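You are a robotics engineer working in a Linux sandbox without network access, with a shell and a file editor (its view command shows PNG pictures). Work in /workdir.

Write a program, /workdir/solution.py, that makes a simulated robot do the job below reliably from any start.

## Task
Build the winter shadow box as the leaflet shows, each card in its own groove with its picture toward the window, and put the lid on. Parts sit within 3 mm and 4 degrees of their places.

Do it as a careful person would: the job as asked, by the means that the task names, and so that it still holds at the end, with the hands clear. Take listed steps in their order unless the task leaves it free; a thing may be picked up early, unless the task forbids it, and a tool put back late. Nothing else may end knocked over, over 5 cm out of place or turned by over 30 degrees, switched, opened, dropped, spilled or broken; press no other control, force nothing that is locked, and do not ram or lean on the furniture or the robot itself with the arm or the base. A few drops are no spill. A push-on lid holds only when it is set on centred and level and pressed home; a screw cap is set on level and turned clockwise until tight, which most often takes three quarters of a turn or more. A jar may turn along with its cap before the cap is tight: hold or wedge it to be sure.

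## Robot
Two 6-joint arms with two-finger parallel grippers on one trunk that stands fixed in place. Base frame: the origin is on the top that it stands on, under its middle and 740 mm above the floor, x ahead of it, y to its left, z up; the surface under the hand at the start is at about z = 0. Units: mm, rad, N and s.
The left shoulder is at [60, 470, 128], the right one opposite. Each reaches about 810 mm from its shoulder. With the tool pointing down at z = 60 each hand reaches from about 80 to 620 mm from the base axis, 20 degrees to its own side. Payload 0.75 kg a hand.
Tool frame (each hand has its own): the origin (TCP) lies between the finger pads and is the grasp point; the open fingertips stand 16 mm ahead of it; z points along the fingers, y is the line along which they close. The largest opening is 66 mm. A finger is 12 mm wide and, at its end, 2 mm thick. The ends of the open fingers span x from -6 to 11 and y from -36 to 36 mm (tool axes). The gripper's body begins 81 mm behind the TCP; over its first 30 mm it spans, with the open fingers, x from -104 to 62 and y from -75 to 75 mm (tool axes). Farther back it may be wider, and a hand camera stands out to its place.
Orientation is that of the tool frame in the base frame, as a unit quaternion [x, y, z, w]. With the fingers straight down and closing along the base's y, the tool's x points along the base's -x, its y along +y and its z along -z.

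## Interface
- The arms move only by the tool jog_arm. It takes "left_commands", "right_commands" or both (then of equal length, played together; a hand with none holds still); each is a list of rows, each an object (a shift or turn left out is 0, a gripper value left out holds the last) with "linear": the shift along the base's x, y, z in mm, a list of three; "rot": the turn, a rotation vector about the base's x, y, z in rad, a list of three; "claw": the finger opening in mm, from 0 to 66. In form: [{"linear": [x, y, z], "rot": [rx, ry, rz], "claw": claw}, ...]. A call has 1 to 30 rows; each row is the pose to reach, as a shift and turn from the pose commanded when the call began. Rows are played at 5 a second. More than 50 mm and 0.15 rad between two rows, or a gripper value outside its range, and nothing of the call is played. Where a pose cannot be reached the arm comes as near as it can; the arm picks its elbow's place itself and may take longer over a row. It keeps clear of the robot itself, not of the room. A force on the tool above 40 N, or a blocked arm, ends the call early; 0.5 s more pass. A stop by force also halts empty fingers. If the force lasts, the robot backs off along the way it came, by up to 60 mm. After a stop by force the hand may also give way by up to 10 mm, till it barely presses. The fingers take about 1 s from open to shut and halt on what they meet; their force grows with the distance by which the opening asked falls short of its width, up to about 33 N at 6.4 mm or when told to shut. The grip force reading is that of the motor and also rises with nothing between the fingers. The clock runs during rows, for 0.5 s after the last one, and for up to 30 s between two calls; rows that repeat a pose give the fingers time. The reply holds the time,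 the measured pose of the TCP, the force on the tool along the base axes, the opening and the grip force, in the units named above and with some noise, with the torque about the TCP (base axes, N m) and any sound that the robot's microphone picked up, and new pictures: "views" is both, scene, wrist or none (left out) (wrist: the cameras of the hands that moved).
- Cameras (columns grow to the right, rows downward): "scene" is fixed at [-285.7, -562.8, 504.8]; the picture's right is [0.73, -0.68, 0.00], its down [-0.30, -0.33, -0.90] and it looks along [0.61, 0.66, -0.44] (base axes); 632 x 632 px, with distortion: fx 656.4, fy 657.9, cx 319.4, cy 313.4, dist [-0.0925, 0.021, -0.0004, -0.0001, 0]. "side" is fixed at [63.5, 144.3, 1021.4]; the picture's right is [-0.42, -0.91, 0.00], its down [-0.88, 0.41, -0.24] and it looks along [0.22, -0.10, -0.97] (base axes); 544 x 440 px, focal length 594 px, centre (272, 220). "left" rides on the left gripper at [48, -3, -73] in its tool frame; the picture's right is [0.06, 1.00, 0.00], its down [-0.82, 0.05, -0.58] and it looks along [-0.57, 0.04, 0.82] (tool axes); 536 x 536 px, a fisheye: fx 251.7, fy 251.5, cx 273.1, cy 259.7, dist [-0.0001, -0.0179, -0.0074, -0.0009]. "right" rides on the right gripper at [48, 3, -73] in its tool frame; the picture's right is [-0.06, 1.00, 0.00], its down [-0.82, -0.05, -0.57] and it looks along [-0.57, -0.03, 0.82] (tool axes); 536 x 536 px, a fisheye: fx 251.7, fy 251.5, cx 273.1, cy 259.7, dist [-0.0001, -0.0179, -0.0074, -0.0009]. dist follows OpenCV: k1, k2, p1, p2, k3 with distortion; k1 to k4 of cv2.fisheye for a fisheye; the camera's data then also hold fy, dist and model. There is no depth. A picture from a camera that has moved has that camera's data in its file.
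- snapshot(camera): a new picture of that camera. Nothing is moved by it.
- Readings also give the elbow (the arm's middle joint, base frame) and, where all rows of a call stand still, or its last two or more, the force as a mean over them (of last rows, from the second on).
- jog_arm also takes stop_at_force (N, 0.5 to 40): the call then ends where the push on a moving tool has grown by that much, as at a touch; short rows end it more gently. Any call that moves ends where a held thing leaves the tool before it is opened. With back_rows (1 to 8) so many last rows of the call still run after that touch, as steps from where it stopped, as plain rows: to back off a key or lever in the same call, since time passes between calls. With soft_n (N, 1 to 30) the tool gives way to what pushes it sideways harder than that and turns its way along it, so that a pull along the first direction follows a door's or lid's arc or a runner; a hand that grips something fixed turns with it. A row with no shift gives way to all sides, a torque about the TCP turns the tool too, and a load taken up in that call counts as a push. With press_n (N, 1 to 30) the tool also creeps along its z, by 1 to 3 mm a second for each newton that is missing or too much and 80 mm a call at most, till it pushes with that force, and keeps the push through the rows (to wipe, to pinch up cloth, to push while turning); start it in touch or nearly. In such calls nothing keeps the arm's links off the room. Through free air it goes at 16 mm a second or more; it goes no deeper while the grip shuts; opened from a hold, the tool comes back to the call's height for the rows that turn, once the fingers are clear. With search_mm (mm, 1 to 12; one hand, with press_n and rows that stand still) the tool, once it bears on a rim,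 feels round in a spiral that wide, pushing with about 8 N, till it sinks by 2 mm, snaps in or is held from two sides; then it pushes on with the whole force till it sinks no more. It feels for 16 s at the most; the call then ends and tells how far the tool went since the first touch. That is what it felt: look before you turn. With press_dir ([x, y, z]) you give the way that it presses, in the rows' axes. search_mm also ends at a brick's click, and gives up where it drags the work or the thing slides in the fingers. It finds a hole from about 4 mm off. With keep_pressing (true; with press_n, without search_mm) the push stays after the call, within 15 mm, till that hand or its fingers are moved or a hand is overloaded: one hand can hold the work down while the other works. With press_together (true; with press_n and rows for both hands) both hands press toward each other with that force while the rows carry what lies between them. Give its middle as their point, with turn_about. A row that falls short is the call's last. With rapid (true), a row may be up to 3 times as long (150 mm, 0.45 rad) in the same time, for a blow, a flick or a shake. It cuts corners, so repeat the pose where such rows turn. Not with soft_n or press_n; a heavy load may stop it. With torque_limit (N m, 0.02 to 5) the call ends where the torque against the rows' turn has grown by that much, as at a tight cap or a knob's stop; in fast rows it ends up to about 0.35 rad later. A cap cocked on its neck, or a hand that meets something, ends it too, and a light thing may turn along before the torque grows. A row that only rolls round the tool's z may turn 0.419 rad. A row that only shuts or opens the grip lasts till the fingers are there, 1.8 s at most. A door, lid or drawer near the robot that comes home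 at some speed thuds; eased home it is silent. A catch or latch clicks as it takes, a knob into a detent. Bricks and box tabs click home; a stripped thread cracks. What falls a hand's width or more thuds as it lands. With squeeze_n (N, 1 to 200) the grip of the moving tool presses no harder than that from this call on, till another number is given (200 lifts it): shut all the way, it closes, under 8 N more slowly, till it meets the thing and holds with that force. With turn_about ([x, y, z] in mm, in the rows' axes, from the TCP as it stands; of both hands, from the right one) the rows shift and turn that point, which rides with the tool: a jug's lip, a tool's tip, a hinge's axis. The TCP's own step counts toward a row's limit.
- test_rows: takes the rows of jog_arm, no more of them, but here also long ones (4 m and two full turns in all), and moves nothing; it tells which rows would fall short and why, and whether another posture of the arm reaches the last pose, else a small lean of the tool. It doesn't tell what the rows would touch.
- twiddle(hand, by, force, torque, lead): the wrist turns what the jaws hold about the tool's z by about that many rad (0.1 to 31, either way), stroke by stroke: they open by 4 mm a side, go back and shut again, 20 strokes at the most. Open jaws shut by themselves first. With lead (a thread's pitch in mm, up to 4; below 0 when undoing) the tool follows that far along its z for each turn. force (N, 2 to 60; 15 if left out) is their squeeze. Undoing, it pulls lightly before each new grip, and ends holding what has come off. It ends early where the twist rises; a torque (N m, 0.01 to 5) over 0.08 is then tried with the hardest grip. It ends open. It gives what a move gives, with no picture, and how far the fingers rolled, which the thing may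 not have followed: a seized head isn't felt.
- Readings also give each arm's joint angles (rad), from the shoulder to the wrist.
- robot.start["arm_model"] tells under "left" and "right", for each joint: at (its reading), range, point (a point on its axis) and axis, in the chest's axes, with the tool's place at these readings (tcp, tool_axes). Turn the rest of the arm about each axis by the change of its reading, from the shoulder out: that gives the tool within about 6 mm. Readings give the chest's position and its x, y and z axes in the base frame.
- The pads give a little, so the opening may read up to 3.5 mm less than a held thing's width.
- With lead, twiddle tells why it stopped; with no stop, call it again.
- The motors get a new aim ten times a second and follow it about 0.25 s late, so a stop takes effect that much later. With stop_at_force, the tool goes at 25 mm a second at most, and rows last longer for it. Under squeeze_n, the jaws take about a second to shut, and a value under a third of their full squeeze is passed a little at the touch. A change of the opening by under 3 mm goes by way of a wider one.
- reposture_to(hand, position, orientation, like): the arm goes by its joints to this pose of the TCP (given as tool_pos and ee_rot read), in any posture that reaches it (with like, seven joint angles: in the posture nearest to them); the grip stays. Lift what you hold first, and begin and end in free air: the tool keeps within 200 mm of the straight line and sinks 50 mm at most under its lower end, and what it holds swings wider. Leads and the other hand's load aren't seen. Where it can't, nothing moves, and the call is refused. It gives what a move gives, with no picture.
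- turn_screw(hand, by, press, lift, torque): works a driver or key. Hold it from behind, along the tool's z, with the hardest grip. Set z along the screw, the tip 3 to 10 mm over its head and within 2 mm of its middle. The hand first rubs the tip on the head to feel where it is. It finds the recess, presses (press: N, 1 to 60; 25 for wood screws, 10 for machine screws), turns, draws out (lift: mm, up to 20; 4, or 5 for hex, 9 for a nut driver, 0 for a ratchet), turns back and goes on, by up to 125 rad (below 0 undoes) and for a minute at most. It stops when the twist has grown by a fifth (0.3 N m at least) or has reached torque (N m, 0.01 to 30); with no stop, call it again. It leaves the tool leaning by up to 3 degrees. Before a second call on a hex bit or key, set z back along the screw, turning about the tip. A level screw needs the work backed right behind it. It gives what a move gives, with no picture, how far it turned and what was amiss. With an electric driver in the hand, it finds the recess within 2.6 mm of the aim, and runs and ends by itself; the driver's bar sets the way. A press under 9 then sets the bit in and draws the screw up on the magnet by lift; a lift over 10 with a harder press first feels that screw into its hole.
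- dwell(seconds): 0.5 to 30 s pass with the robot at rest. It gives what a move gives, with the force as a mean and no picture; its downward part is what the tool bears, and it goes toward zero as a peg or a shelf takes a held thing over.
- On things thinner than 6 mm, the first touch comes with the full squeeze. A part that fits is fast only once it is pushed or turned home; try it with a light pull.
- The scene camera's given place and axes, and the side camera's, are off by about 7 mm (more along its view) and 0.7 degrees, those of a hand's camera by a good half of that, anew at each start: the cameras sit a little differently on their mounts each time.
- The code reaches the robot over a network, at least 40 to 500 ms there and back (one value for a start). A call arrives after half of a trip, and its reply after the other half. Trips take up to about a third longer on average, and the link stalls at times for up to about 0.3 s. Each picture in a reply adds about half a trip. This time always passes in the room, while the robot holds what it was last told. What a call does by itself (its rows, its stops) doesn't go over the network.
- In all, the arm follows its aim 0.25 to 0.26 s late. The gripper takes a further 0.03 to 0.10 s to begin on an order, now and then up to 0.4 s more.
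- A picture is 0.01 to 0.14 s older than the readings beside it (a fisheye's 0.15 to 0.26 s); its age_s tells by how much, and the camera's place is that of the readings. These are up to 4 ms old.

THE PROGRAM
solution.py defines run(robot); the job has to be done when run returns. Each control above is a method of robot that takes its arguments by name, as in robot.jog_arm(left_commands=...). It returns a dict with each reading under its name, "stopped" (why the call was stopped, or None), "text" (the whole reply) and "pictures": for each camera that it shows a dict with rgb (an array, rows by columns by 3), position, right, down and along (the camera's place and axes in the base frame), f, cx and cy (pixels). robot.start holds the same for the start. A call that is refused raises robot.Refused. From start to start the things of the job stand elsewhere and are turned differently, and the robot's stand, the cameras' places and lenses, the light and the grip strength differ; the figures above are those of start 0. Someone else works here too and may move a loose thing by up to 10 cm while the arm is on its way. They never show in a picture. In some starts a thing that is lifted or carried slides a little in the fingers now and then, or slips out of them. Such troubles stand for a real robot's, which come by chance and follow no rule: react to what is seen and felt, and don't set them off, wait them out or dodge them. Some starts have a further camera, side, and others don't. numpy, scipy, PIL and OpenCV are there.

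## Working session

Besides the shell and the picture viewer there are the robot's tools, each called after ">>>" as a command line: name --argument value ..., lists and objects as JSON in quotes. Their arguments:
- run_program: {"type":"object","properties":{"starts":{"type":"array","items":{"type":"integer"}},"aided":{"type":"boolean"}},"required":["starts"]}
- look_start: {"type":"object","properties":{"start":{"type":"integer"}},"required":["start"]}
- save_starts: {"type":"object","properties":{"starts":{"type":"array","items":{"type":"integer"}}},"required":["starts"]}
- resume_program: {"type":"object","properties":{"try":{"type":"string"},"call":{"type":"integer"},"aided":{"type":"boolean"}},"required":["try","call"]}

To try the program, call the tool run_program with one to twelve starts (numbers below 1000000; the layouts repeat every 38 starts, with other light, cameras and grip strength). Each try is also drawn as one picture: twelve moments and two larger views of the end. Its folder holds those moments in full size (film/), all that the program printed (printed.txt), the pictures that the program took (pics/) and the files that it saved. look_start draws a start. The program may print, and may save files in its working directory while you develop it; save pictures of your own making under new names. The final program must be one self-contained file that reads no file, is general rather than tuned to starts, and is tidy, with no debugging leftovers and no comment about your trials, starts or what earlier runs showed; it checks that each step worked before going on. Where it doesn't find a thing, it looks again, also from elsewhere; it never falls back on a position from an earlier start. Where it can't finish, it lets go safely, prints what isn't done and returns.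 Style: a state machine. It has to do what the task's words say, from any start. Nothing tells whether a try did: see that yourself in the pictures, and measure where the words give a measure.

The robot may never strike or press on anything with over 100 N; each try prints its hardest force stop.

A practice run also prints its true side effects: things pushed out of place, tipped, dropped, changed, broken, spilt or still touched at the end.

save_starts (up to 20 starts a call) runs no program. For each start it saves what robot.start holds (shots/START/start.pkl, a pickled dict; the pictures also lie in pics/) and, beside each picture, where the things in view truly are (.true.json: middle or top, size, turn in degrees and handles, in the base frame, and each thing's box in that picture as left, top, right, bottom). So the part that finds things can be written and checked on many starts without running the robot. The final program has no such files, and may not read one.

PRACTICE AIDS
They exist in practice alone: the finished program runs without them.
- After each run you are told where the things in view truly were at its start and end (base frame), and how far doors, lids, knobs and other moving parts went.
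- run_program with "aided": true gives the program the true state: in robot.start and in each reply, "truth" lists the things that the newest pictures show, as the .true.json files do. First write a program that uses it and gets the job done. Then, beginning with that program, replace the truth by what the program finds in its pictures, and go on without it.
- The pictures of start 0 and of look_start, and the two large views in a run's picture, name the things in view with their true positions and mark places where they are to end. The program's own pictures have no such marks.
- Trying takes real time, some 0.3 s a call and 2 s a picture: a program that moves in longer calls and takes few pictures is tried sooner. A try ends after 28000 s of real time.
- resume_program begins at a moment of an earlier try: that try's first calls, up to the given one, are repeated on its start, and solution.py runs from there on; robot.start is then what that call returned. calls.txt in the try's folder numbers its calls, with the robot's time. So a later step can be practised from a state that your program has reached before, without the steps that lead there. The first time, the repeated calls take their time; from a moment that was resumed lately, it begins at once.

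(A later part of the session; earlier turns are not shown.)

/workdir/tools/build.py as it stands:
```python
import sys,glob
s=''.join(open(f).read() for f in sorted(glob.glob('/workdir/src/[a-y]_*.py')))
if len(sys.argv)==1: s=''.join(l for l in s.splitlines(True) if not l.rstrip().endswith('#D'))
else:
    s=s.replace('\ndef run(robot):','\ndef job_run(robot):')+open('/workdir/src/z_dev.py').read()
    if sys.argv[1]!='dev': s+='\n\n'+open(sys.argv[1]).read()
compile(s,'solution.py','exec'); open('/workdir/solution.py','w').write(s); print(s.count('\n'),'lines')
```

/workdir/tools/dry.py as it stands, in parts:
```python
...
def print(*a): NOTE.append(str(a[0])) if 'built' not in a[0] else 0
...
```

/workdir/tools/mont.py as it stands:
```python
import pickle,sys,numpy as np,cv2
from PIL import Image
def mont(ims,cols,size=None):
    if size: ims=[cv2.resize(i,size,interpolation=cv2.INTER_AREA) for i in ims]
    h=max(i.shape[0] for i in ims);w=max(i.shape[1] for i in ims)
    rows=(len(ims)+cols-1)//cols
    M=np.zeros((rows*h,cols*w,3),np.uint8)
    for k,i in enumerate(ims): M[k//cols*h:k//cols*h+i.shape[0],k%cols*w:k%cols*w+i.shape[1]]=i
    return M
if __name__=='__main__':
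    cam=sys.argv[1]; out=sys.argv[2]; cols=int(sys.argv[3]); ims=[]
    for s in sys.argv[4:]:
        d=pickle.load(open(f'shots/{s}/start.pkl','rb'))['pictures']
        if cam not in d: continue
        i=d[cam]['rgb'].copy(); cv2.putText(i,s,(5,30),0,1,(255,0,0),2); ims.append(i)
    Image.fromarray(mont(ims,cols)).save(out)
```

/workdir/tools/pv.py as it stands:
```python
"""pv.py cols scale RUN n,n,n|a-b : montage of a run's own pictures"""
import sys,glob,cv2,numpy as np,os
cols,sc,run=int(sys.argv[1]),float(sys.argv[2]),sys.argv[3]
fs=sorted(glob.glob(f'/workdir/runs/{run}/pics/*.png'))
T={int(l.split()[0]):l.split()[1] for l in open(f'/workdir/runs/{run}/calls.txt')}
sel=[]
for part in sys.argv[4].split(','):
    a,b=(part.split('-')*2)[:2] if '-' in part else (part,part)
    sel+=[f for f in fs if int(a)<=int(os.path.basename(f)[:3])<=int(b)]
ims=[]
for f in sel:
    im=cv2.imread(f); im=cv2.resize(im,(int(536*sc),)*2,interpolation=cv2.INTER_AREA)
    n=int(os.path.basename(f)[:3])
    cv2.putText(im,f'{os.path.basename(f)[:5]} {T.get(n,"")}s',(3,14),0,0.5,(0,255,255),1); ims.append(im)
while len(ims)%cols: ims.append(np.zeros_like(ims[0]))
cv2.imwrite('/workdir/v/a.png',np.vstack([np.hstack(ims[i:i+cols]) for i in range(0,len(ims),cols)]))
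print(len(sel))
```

View /workdir/runs/028_start83/film.png

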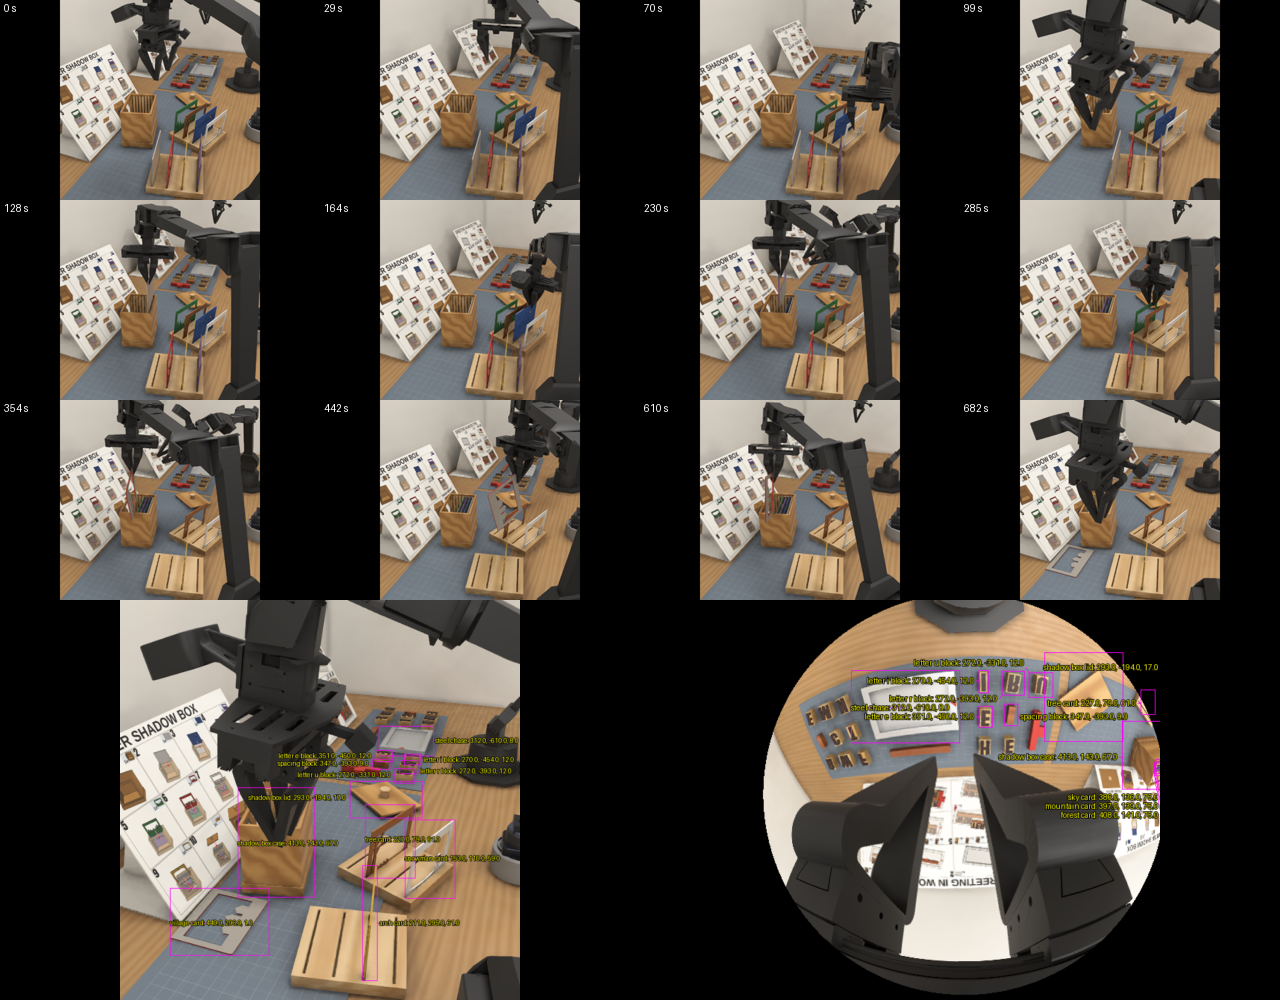

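View /workdir/runs/028_start76/film.png

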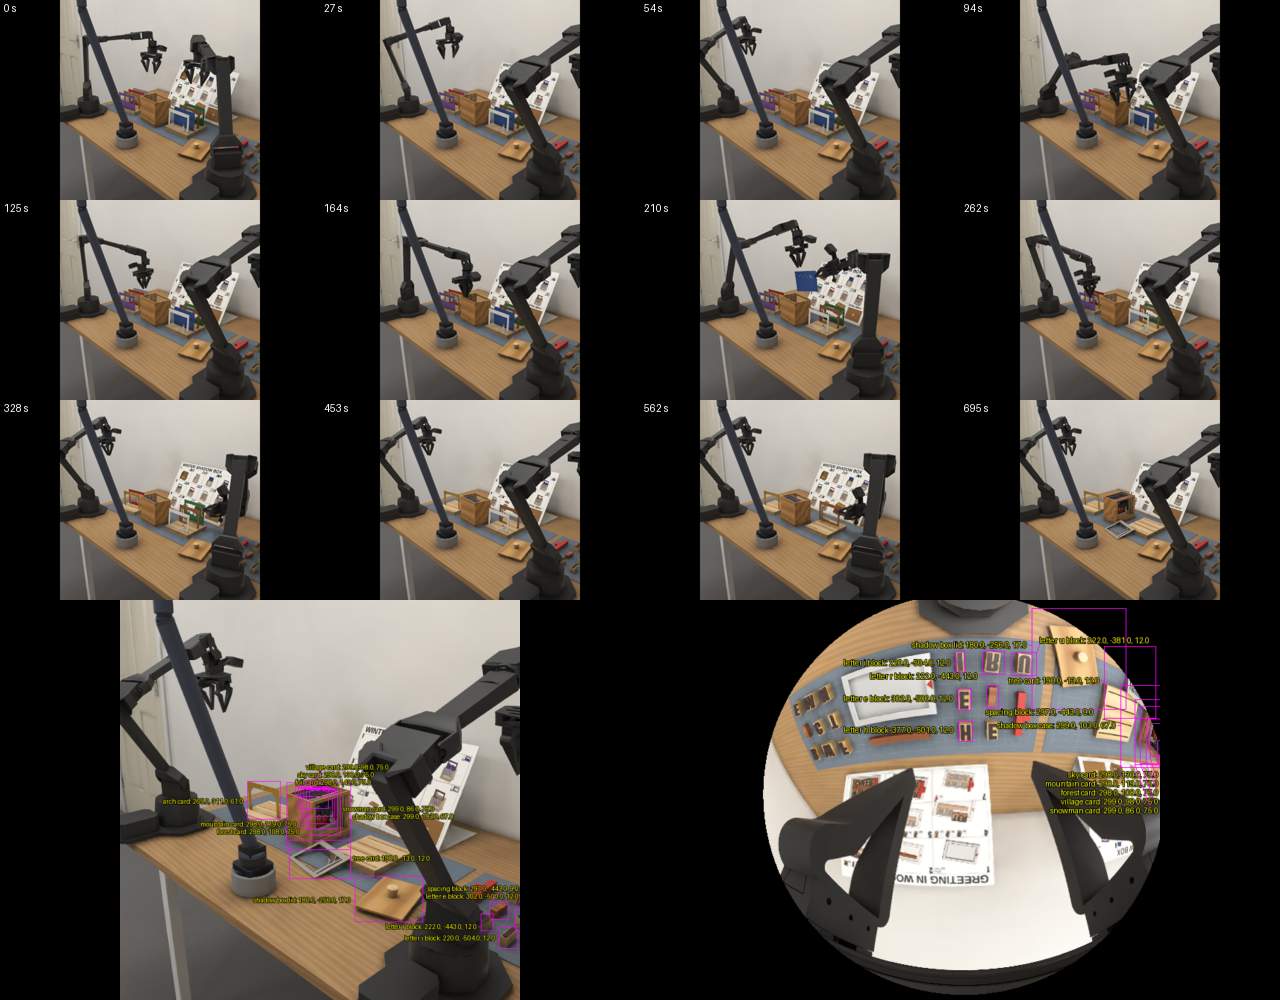

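```bash
cd /workdir && python3 tools/pv.py 5 0.6 028_start76 286-359; cp v/a.png v/b.png; python3 tools/pv.py 5 0.6 028_start83 187-279
```

```text
21
24
```

View /workdir/v/b.png

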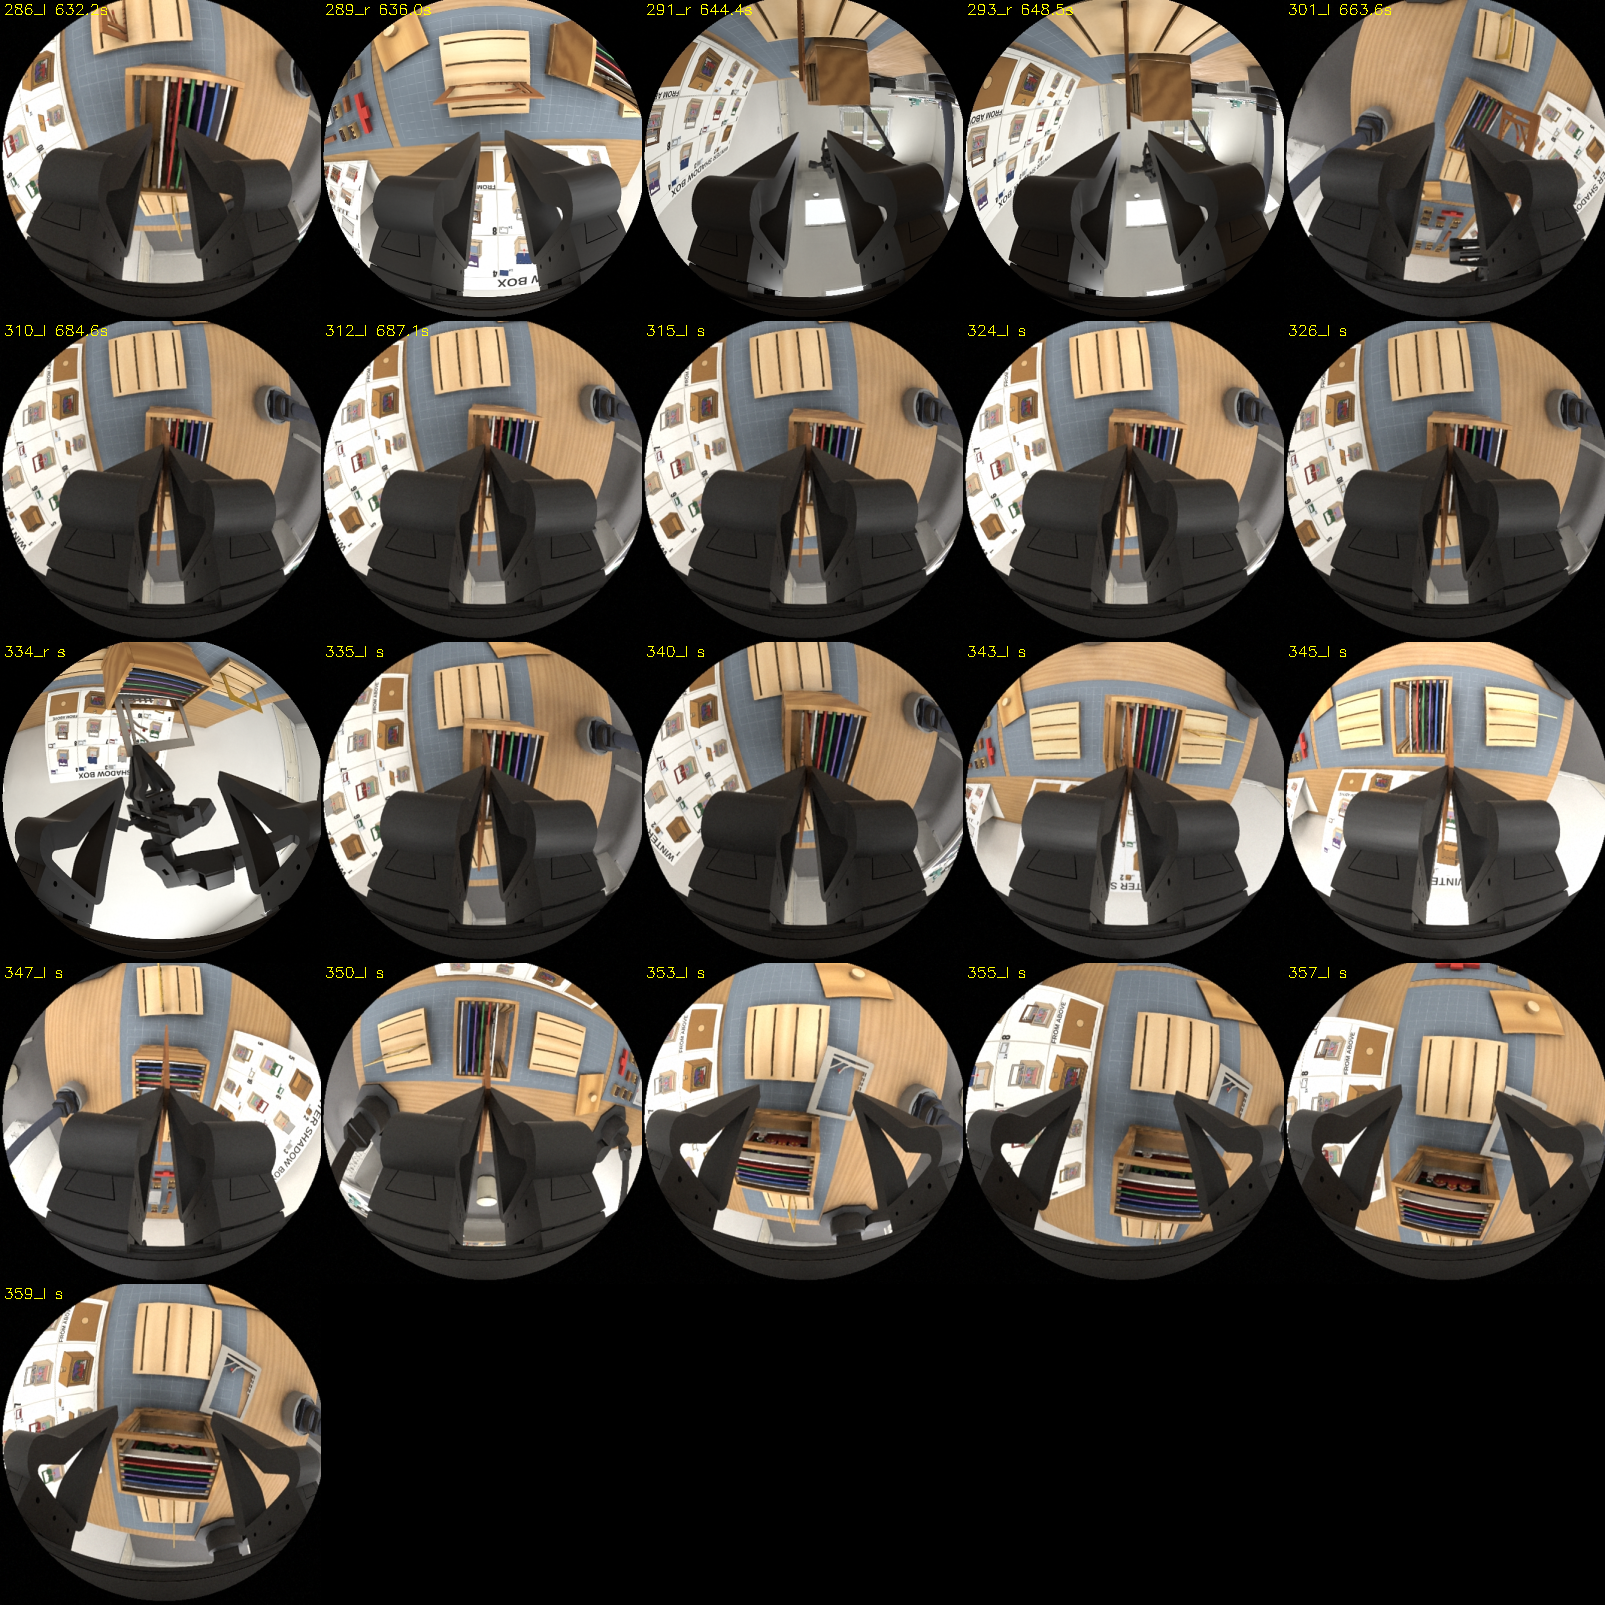

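View /workdir/v/a.png

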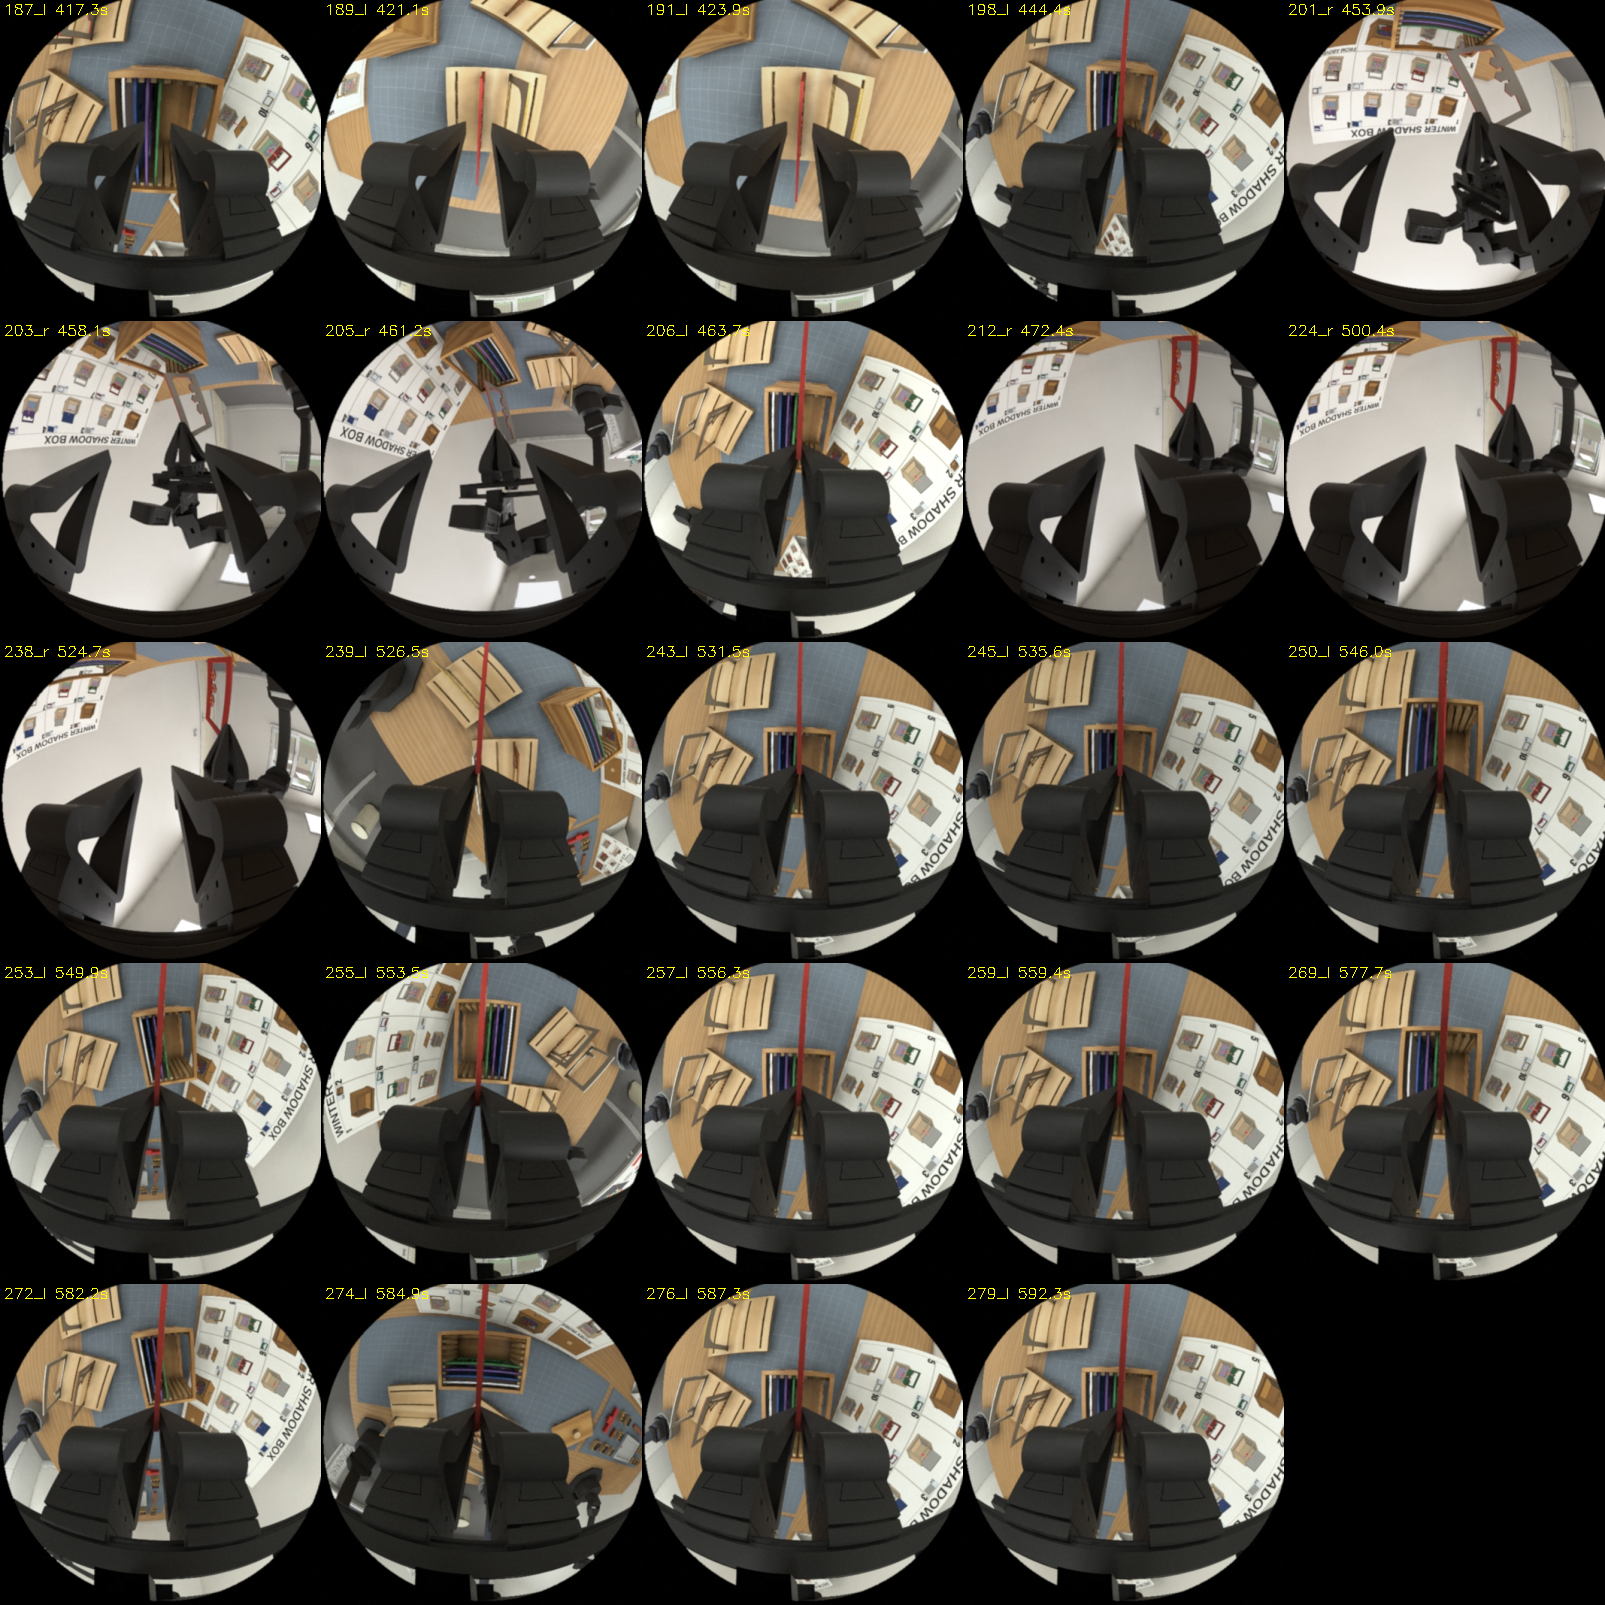

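```bash
cd /workdir && cp -r src src_old6 && cp solution.py v/solution_028.py && python3 tools/build.py dev; grep -n '#D' src/*.py; cat tools/dev.py
```

```text
2196 lines
src/f_arm.py:47:        self.force = np.array(reply[self.side + "_force"]) #D
src/f_arm.py:57:                print('  refused', self.side, step) #D
src/g_room.py:160:        print('  fingers', round(fit.score, 2), to_six(inv(arm.mount) @ inv(fit.pose))[:3]) #D
src/g_room.py:198:            print(f'  no {thing.name}: {fit.score:.2f} moved {moved:.0f}'); dev_fit(thing.name, fit, thing.shape) #D
src/g_room.py:270:        print('  load fit', round(fit.score, 2)); dev_fit('load', fit, load.shape) #D
src/j_job.py:30:                print('==', state.__name__, self.placed) #D
src/j_job.py:33:                if not isinstance(trouble, Trouble): print(traceback.format_exc()); shout('EXC', traceback.format_exc()[-200:]) #D
src/j_job.py:113:        print('  votes', round(votes)) #D
src/j_job.py:138:        print('  cards', cards, misfits[places, cards]) #D
src/j_job.py:170:        print('  ', self.card, [(h.arm.side, *h.grip) for h in holds]) #D
src/j_job.py:185:        print('  width', arm.width, arm.miss(card, inv(G))) #D
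src/j_job.py:194:        dev_drop(self, arm, card) #D
src/j_job.py:220:        print('  stray', round(score, 2), to_six(self.stray) * [1, 1, 1, 57, 57, 57]) #D
src/j_job.py:256:        print('  width', taker.width, taker.miss(card, inv(G))) #D
src/j_job.py:287:        print('  in hand', to_six(inv(arm.load.pose @ pose(91 * Z)) @ inv(arm.tool()) @ card @ pose(91 * Z)) * [1, 1, 1, 57, 57, 57]) #D
src/j_job.py:292:        print('  grip', np.array(self.holds[0].grip), 'corner', ends) #D
src/j_job.py:302:        print('  corner', ends, arm.load.corner) #D
src/j_job.py:347:        print('  beyond', round(beyond, 1), 'pushed', round(pushed, 1)) #D
src/j_job.py:364:            print('  aim', arm.miss(aim, arm.load.pose)) #D
src/j_job.py:377:        print('  lowered', places[-1][0], arm.miss(cards[-1], arm.load.pose), arm.force) #D
src/j_job.py:421:        print('  seated', ends) #D
src/j_job.py:464:        print('  lid', arm.side, round(np.arccos(min(1, -G[2, 2])) / DEG), base.name) #D
src/j_job.py:476:        print('  width', arm.width) #D
src/j_job.py:508:        print('  lid in hand', to_six(inv(arm.tool() @ arm.load.pose) @ fit.pose) * [1, 1, 1, 57, 57, 57]) #D
src/j_job.py:546:        print('  aim', corner, arm.miss(lid_at(corner, 10, 3, 1), arm.load.pose)) #D
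src/j_job.py:550:            print('  down', arm.miss(lid_at(corner, *places[-1]), arm.load.pose), arm.force) #D
src/j_job.py:559:        print('  pressed', heights, arm.force) #D
src/j_job.py:577:        print('  lid on case', self.lid_heights(self.lid.pose)) #D
import sys,pickle,glob,json,time
import numpy as np
from PIL import Image
np.set_printoptions(suppress=True,precision=2,linewidth=220)
for f in sorted(glob.glob('/workdir/src/[a-y]_*.py')): exec(compile(open(f).read(),f,'exec'))
from mont import mont
def overlay(pic,items,sc=2,img=None,mask=None):
    if img is None: img=cv2.resize(pic.rgb,None,fx=sc,fy=sc,interpolation=cv2.INTER_CUBIC)
    for shape,T,modes,*c in items:
        v=sight(pic,shape,T,np.zeros(len(shape.mode_spread)) if modes is None else modes)
        for u in (v.uv+.5)*sc-.5: cv2.circle(img,tuple(np.round(u*16).astype(int)),10 if sc>1 else 4,c[0] if c else (0,255,0),-1,cv2.LINE_AA,4)
    return img
def save(ims,cols,name='a'): Image.fromarray(mont(ims,cols)).save(f'/workdir/v/{name}.png')
def label(i,t): cv2.putText(i,str(t),(5,22),0,0.6,(255,0,0),2); return i
def shot(s): return pickle.load(open(f'/workdir/shots/{s}/start.pkl','rb'))
def layout(s):
    th={}
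    for f in glob.glob(f'/workdir/shots/{s}/pics/*.true.json'):
        for t in json.load(open(f))['things']: th[t['name']]=t
    return th
def tpose(t): return standing(*t['centre'][:2],t['yaw']*DEG)
def sup(f): return ' '.join(f'{k}:{a:.0f}/{b:.0f}' for k,(a,b) in sorted(f.support.items()))
class Log:
    def __init__(s,d):
        s.L=pickle.load(open(glob.glob(f'/workdir/runs/{d}/log.pkl')[0],'rb')); s.pics={l['n']:l for l in s.L if l['kind']=='pic'}
    def pic(s,n,mask=True):
        l=s.pics[n]; p=Picture(dict(l['data'],rgb=cv2.imdecode(l['png'],1)))
        if mask: p.leave_out([apply(inv(l['mount']),c) for c in gripper_outlines(l['width'])])
        return p
    def fits(s,n): return [l for l in s.L if l['kind']=='fit' and l['n']==n]
def mkshape(d):
    sh=Shape.__new__(Shape); sh.facing=0*d['points']; sh.__dict__.update(d); return sh
def dev_fit(*a): pass
class Stub:
    class Refused(Exception): pass
def rebuild(g,n):
    """Room as it was when picture n was taken"""
    s=[l for l in g.L if l['kind']=='start'][0]; rb=Stub(); rb.start=dict(s['start'],pictures=s['pictures'])
    r=Room(rb); st=g.pics[n]['state']; al=[r.case,*r.racks,r.lid]; b=r.belief
    b.covariance=st['cov'].copy(); b.errors={k:v.copy() for k,v in st['errors'].items()}; b.slots={(al[k] if isinstance(k,int) else k):v for k,v in st['slots'].items()}
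    r.things=[]
    for t,(P,last,modes,size,args,present) in zip(al,st['things']):
        t.pose,t.last,t.modes,t.size=P,last,modes,size
        if args is not None: t.shape=(case_shape if t.name=='case' else rack_shape)(*args)
        if present: r.things.append(t)
    for side,(q,w,m,ld) in st['arms'].items():
        a=r.arms[side]; a.q,a.width,a.mount=q.copy(),w,m
        if ld is not None: a.load=Load(ld[1] if isinstance(ld[1],str) else 'card' if ld[1][1][1]<2 else 'lid',ld[0]); a.load.corner=ld[2]
    return r,r.arms[g.pics[n]['side']]
```

>>> run_program --starts '[76,80,83]' --aided true

```text
start 76: the program ran to its end; ended at 883 s after 390 calls; force stops 0; side effects: none; picture: runs/029_start76/film.png
truly, at the start (base frame, mm): shadow box case middle [263.0, 97.0, 67.0], turned 82.0 degrees; foil card middle [344.0, 322.0, 61.0], turned -82.0 degrees; sky card middle [284.0, -89.0, 61.0], turned -90.0 degrees; mountain card middle [225.0, 306.0, 61.0], turned -82.0 degrees; forest card middle [364.0, -89.0, 61.0], turned -90.0 degrees; village card middle [304.0, 317.0, 61.0], turned -82.0 degrees; snowman card middle [244.0, -89.0, 61.0], turned -90.0 degrees; tree card middle [324.0, -89.0, 61.0], turned -90.0 degrees; arch card middle [265.0, 311.0, 61.0], turned -82.0 degrees; shadow box lid middle [180.0, -256.0, 17.0], turned 16.0 degrees; slotted rack middle [303.0, -89.0, 10.0], turned -90.0 degrees; slotted rack middle [286.0, 314.0, 10.0], turned -82.0 degrees; leaflet middle [558.0, 19.0, 131.0], turned -92.0 degrees; lock bar middle [337.0, -374.0, 10.0], turned -90.0 degrees; letter u block middle [222.0, -381.0, 12.0], turned -93.0 degrees; letter e block middle [376.0, -442.0, 12.0], turned -87.0 degrees
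truly, at the end (base frame, mm): shadow box case middle [259.0, 99.0, 67.0], turned 82.0 degrees; foil card middle [221.0, 104.0, 75.0], turned 82.0 degrees; sky card middle [231.0, 102.0, 75.0], turned 82.0 degrees; mountain card middle [242.0, 101.0, 75.0], turned 82.0 degrees; forest card middle [253.0, 100.0, 75.0], turned 82.0 degrees; village card middle [264.0, 98.0, 75.0], turned 82.0 degrees; snowman card middle [275.0, 97.0, 75.0], turned 82.0 degrees; tree card middle [286.0, 96.0, 75.0], turned 82.0 degrees; arch card middle [297.0, 93.0, 75.0], turned 82.0 degrees; shadow box lid middle [259.0, 98.0, 145.0], turned 82.0 degrees; letter i block middle [220.0, -504.0, 12.0], turned -90.0 degrees; letter e block middle [302.0, -500.0, 12.0], turned -92.0 degrees; letter r block middle [222.0, -443.0, 12.0], turned -97.0 degrees; spacing block middle [297.0, -443.0, 9.0], turned -95.0 degrees; letter u block middle [222.0, -381.0, 12.0], turned -93.0 degrees; letter h block middle [377.0, -501.0, 12.0], turned -91.0 degrees
The shadow box is built and closed. | push 0 insp 0 back 0 HO 4 setbacks ['the lid is not home']

start 80: the program ran to its end; ended at 463 s after 175 calls; force stops 0; side effects: none; picture: runs/029_start80/film.png
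truly, at the start (base frame, mm): shadow box case middle [219.0, 98.0, 67.0], turned -93.0 degrees; foil card middle [347.0, 288.0, 61.0], turned -120.0 degrees; sky card middle [263.0, -84.0, 61.0], turned -87.0 degrees; mountain card middle [243.0, 348.0, 61.0], turned -120.0 degrees; forest card middle [342.0, -79.0, 61.0], turned -87.0 degrees; village card middle [312.0, 308.0, 61.0], turned -120.0 degrees; snowman card middle [223.0, -86.0, 61.0], turned -87.0 degrees; tree card middle [303.0, -82.0, 61.0], turned -87.0 degrees; arch card middle [277.0, 328.0, 61.0], turned -120.0 degrees; shadow box lid middle [334.0, -257.0, 17.0], turned 166.0 degrees; slotted rack middle [296.0, 317.0, 10.0], turned -120.0 degrees; slotted rack middle [281.0, -83.0, 10.0], turned -87.0 degrees; leaflet middle [559.0, 91.0, 131.0], turned -89.0 degrees; lock bar middle [337.0, -374.0, 10.0], turned -90.0 degrees; letter u block middle [222.0, -381.0, 12.0], turned -93.0 degrees
truly, at the end (base frame, mm): shadow box case middle [219.0, 98.0, 67.0], turned -93.0 degrees; foil card middle [257.0, 96.0, 75.0], turned -93.0 degrees; sky card middle [348.0, 287.0, 66.0], turned -120.0 degrees; mountain card middle [243.0, 348.0, 61.0], turned -120.0 degrees; forest card middle [342.0, -79.0, 61.0], turned -87.0 degrees; village card middle [312.0, 308.0, 61.0], turned -120.0 degrees; snowman card middle [223.0, -86.0, 61.0], turned -87.0 degrees; tree card middle [303.0, -82.0, 61.0], turned -87.0 degrees; arch card middle [277.0, 328.0, 61.0], turned -120.0 degrees; shadow box lid middle [334.0, -257.0, 17.0], turned 166.0 degrees; letter i block middle [220.0, -504.0, 12.0], turned -90.0 degrees; letter e block middle [301.0, -500.0, 12.0], turned -92.0 degrees; letter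 r block middle [222.0, -443.0, 12.0], turned -97.0 degrees; spacing block middle [297.0, -443.0, 9.0], turned -95.0 degrees; letter h block middle [377.0, -501.0, 12.0], turned -91.0 degrees; letter u block middle [222.0, -381.0, 12.0], turned -93.0 degrees
Not done: the sky card, the mountain card, the forest card,  | push 0 insp 2 back 0 HO 11 setbacks ['cannot make out the card in the other hand', 'cannot make out the card in the other hand', 'cannot make out the card in the other hand', 'cannot make out the card in the other hand', 'cannot make out the card in the other hand', 'cannot make out the card in the other hand', 'cannot make out the card in the other hand', 'cannot make out the card in the other hand', 'cannot make out the card in the other hand']

start 83: the program ran to its end; ended at 720 s after 337 calls; force stops 0; side effects: none; picture: runs/029_start83/film.png
truly, at the start (base frame, mm): shadow box case middle [411.0, 141.0, 67.0], turned 103.0 degrees; foil card middle [290.0, 309.0, 61.0], turned -80.0 degrees; sky card middle [190.0, 94.0, 60.0], turned -112.0 degrees; mountain card middle [172.0, 288.0, 61.0], turned -80.0 degrees; forest card middle [265.0, 63.0, 61.0], turned -112.0 degrees; village card middle [251.0, 302.0, 61.0], turned -80.0 degrees; snowman card middle [153.0, 109.0, 59.0], turned -112.0 degrees; tree card middle [227.0, 79.0, 61.0], turned -112.0 degrees; arch card middle [211.0, 295.0, 61.0], turned -80.0 degrees; shadow box lid middle [293.0, -194.0, 17.0], turned -46.0 degrees; letter i block middle [270.0, -454.0, 12.0], turned -90.0 degrees; letter e block middle [351.0, -450.0, 12.0], turned -92.0 degrees; slotted rack middle [232.0, 299.0, 10.0], turned -80.0 degrees; letter r block middle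 [272.0, -393.0, 12.0], turned -97.0 degrees; spacing block middle [347.0, -393.0, 9.0], turned -95.0 degrees; letter h block middle [427.0, -451.0, 12.0], turned -91.0 degrees
truly, at the end (base frame, mm): shadow box case middle [409.0, 143.0, 67.0], turned 102.0 degrees; foil card middle [371.0, 135.0, 75.0], turned 102.0 degrees; sky card middle [383.0, 137.0, 75.0], turned 102.0 degrees; mountain card middle [394.0, 140.0, 75.0], turned 102.0 degrees; forest card middle [404.0, 143.0, 75.0], turned 102.0 degrees; village card middle [415.0, 145.0, 75.0], turned 102.0 degrees; snowman card middle [425.0, 147.0, 75.0], turned 102.0 degrees; tree card middle [436.0, 150.0, 75.0], turned 102.0 degrees; arch card middle [447.0, 151.0, 75.0], turned 102.0 degrees; shadow box lid middle [410.0, 143.0, 145.0], turned -78.0 degrees; letter i block middle [270.0, -454.0, 12.0], turned -90.0 degrees; letter r block middle [272.0, -393.0, 12.0], turned -97.0 degrees; letter e block middle [351.0, -450.0, 12.0], turned -92.0 degrees; steel chase middle [312.0, -610.0, 8.0], turned -90.0 degrees; spacing block middle [347.0, -393.0, 9.0], turned -95.0 degrees; letter u block middle [272.0, -331.0, 12.0], turned -93.0 degrees
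The shadow box is built and closed. | push 0 insp 4 back 0 HO 0 setbacks []
```

```bash
cd /workdir && grep -nE '== (pick_card|carry_card|inspect|hand_over|back|enter|lower|check_card)|grip|in hand|load fit|corner|setback|\[\(' runs/029_start80/trace.txt | sed -n 1,75p | cut -c1-170; echo ======; grep -E 'grip|in hand|load fit|setback|\[\(' runs/029_start83/trace.txt | cut -c1-170; python3 - <<'EOF'
import pickle
L=pickle.load(open('/workdir/runs/029_start80/log.pkl','rb'))
p=[l for l in L if l['kind']=='pic'][30]
print([t for t in p['truth'] if 'sky' in t['name']])
EOF
```

```text
29:== pick_card 0
30:   foil [('left', -1, 0, 32, 14)]
34:== carry_card 0
37:  corner [-4 -1] 0.0
39:  corner [-2  1] 0.0
42:  corner [-2  0] 0.0
47:  corner [-3  0] 0.0
50:== enter_card 0
52:  corner [-3  0] 0.0
53:== lower_card 0
57:== check_card 0
61:== pick_card 1
62:   sky [('left', -1, 10, 25, 14)]
66:== carry_card 1
69:  corner [-14 -12] 0.0
70:== inspect_card 1
72:  load fit 0.5
74:  load fit 0.52
75:  in hand [-2.42  3.81 11.42  1.1   5.3  -0.16]
76:  grip [-1.   15.12 20.85 29.32] corner [-21 -19]
77:== carry_card 1
78:== hand_over 1
79:  load fit 0.42
80:  load fit 0.32
82:== carry_card 1
83:== hand_over 1
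84:  load fit 0.24
85:setback: cannot make out the card in the other hand
88:== carry_card 1
89:== hand_over 1
90:  load fit 0.26
91:setback: cannot make out the card in the other hand
94:== carry_card 1
95:== hand_over 1
96:  load fit 0.39
98:== carry_card 1
101:  corner [21 23] 0.0
102:== inspect_card 1
104:  load fit 0.3
106:  load fit 0.49
108:  load fit 0.24
109:  in hand [ 2.72  0.21 15.59 -0.25  6.78 -0.21]
110:  grip [ 1.   -6.72 29.7  28.31] corner [-13 -10]
111:== carry_card 1
112:== hand_over 1
113:  load fit 0.19
114:setback: cannot make out the card in the other hand
117:== carry_card 1
118:== hand_over 1
119:  load fit 0.19
120:setback: cannot make out the card in the other hand
123:== carry_card 1
124:== hand_over 1
125:  load fit 0.19
126:setback: cannot make out the card in the other hand
129:== carry_card 1
130:== hand_over 1
131:  load fit 0.18
132:setback: cannot make out the card in the other hand
135:== carry_card 1
136:== hand_over 1
137:  load fit 0.2
138:setback: cannot make out the card in the other hand
141:== carry_card 1
142:== hand_over 1
143:  load fit 0.22
144:setback: cannot make out the card in the other hand
147:== carry_card 1
148:== hand_over 1
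149:  load fit 0.17
150:setback: cannot make out the card in the other hand
======
   foil [('left', 1, 0, 32, 14)]
   sky [('left', 1, 0, 32, 14)]
  load fit 0.77
  in hand [ 0.7  -0.64 -0.27  0.13 -2.2   0.05]
  grip [ 1.    2.26 30.16 17.81] corner [-6 -3]
   mountain [('left', 1, 0, 32, 14)]
  load fit 0.75
  in hand [ 0.71 -1.08 -2.53  0.25 -2.56  0.08]
  grip [ 1.    2.83 31.3  14.65] corner [-3  0]
   forest [('left', 1, 0, 32, 14)]
   village [('left', 1, 0, 32, 14)]
  load fit 0.73
  in hand [  0.81  -0.54 -10.25   0.09 -10.66  -0.02]
  grip [ 1.   11.01 30.97  9.81] corner [-2  0]
   snowman [('left', 1, 10, 25, 14)]
  load fit 0.73
  in hand [ 1.03  1.75 -0.32  1.22  0.68 -1.01]
  grip [ 1.    9.45 24.14 14.24] corner [17 23]
   tree [('left', 1, 10, 25, 14)]
   arch [('left', 1, 10, 25, 14)]
  load fit 0.58
  lid in hand [ 0.15  0.11  0.11  0.03 -0.13  0.06]
  load fit 0.73
  lid in hand [-0.02  0.28  0.4  -0.13 -0.05  0.27]
  load fit 0.75
  lid in hand [ 0.02  0.07  0.1  -0.07 -0.03 -0.15]
  load fit 0.75
  lid in hand [ 0.07  0.05  0.03  0.32 -0.05  0.12]
[{'name': 'sky card', 'centre': [244.0, 108.0, 205.0], 'size': [130.0, 2.0, 105.0], 'yaw': -93.0, 'tilt': 1, 'foot_top_z': [152.0, 259.0]}]
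```

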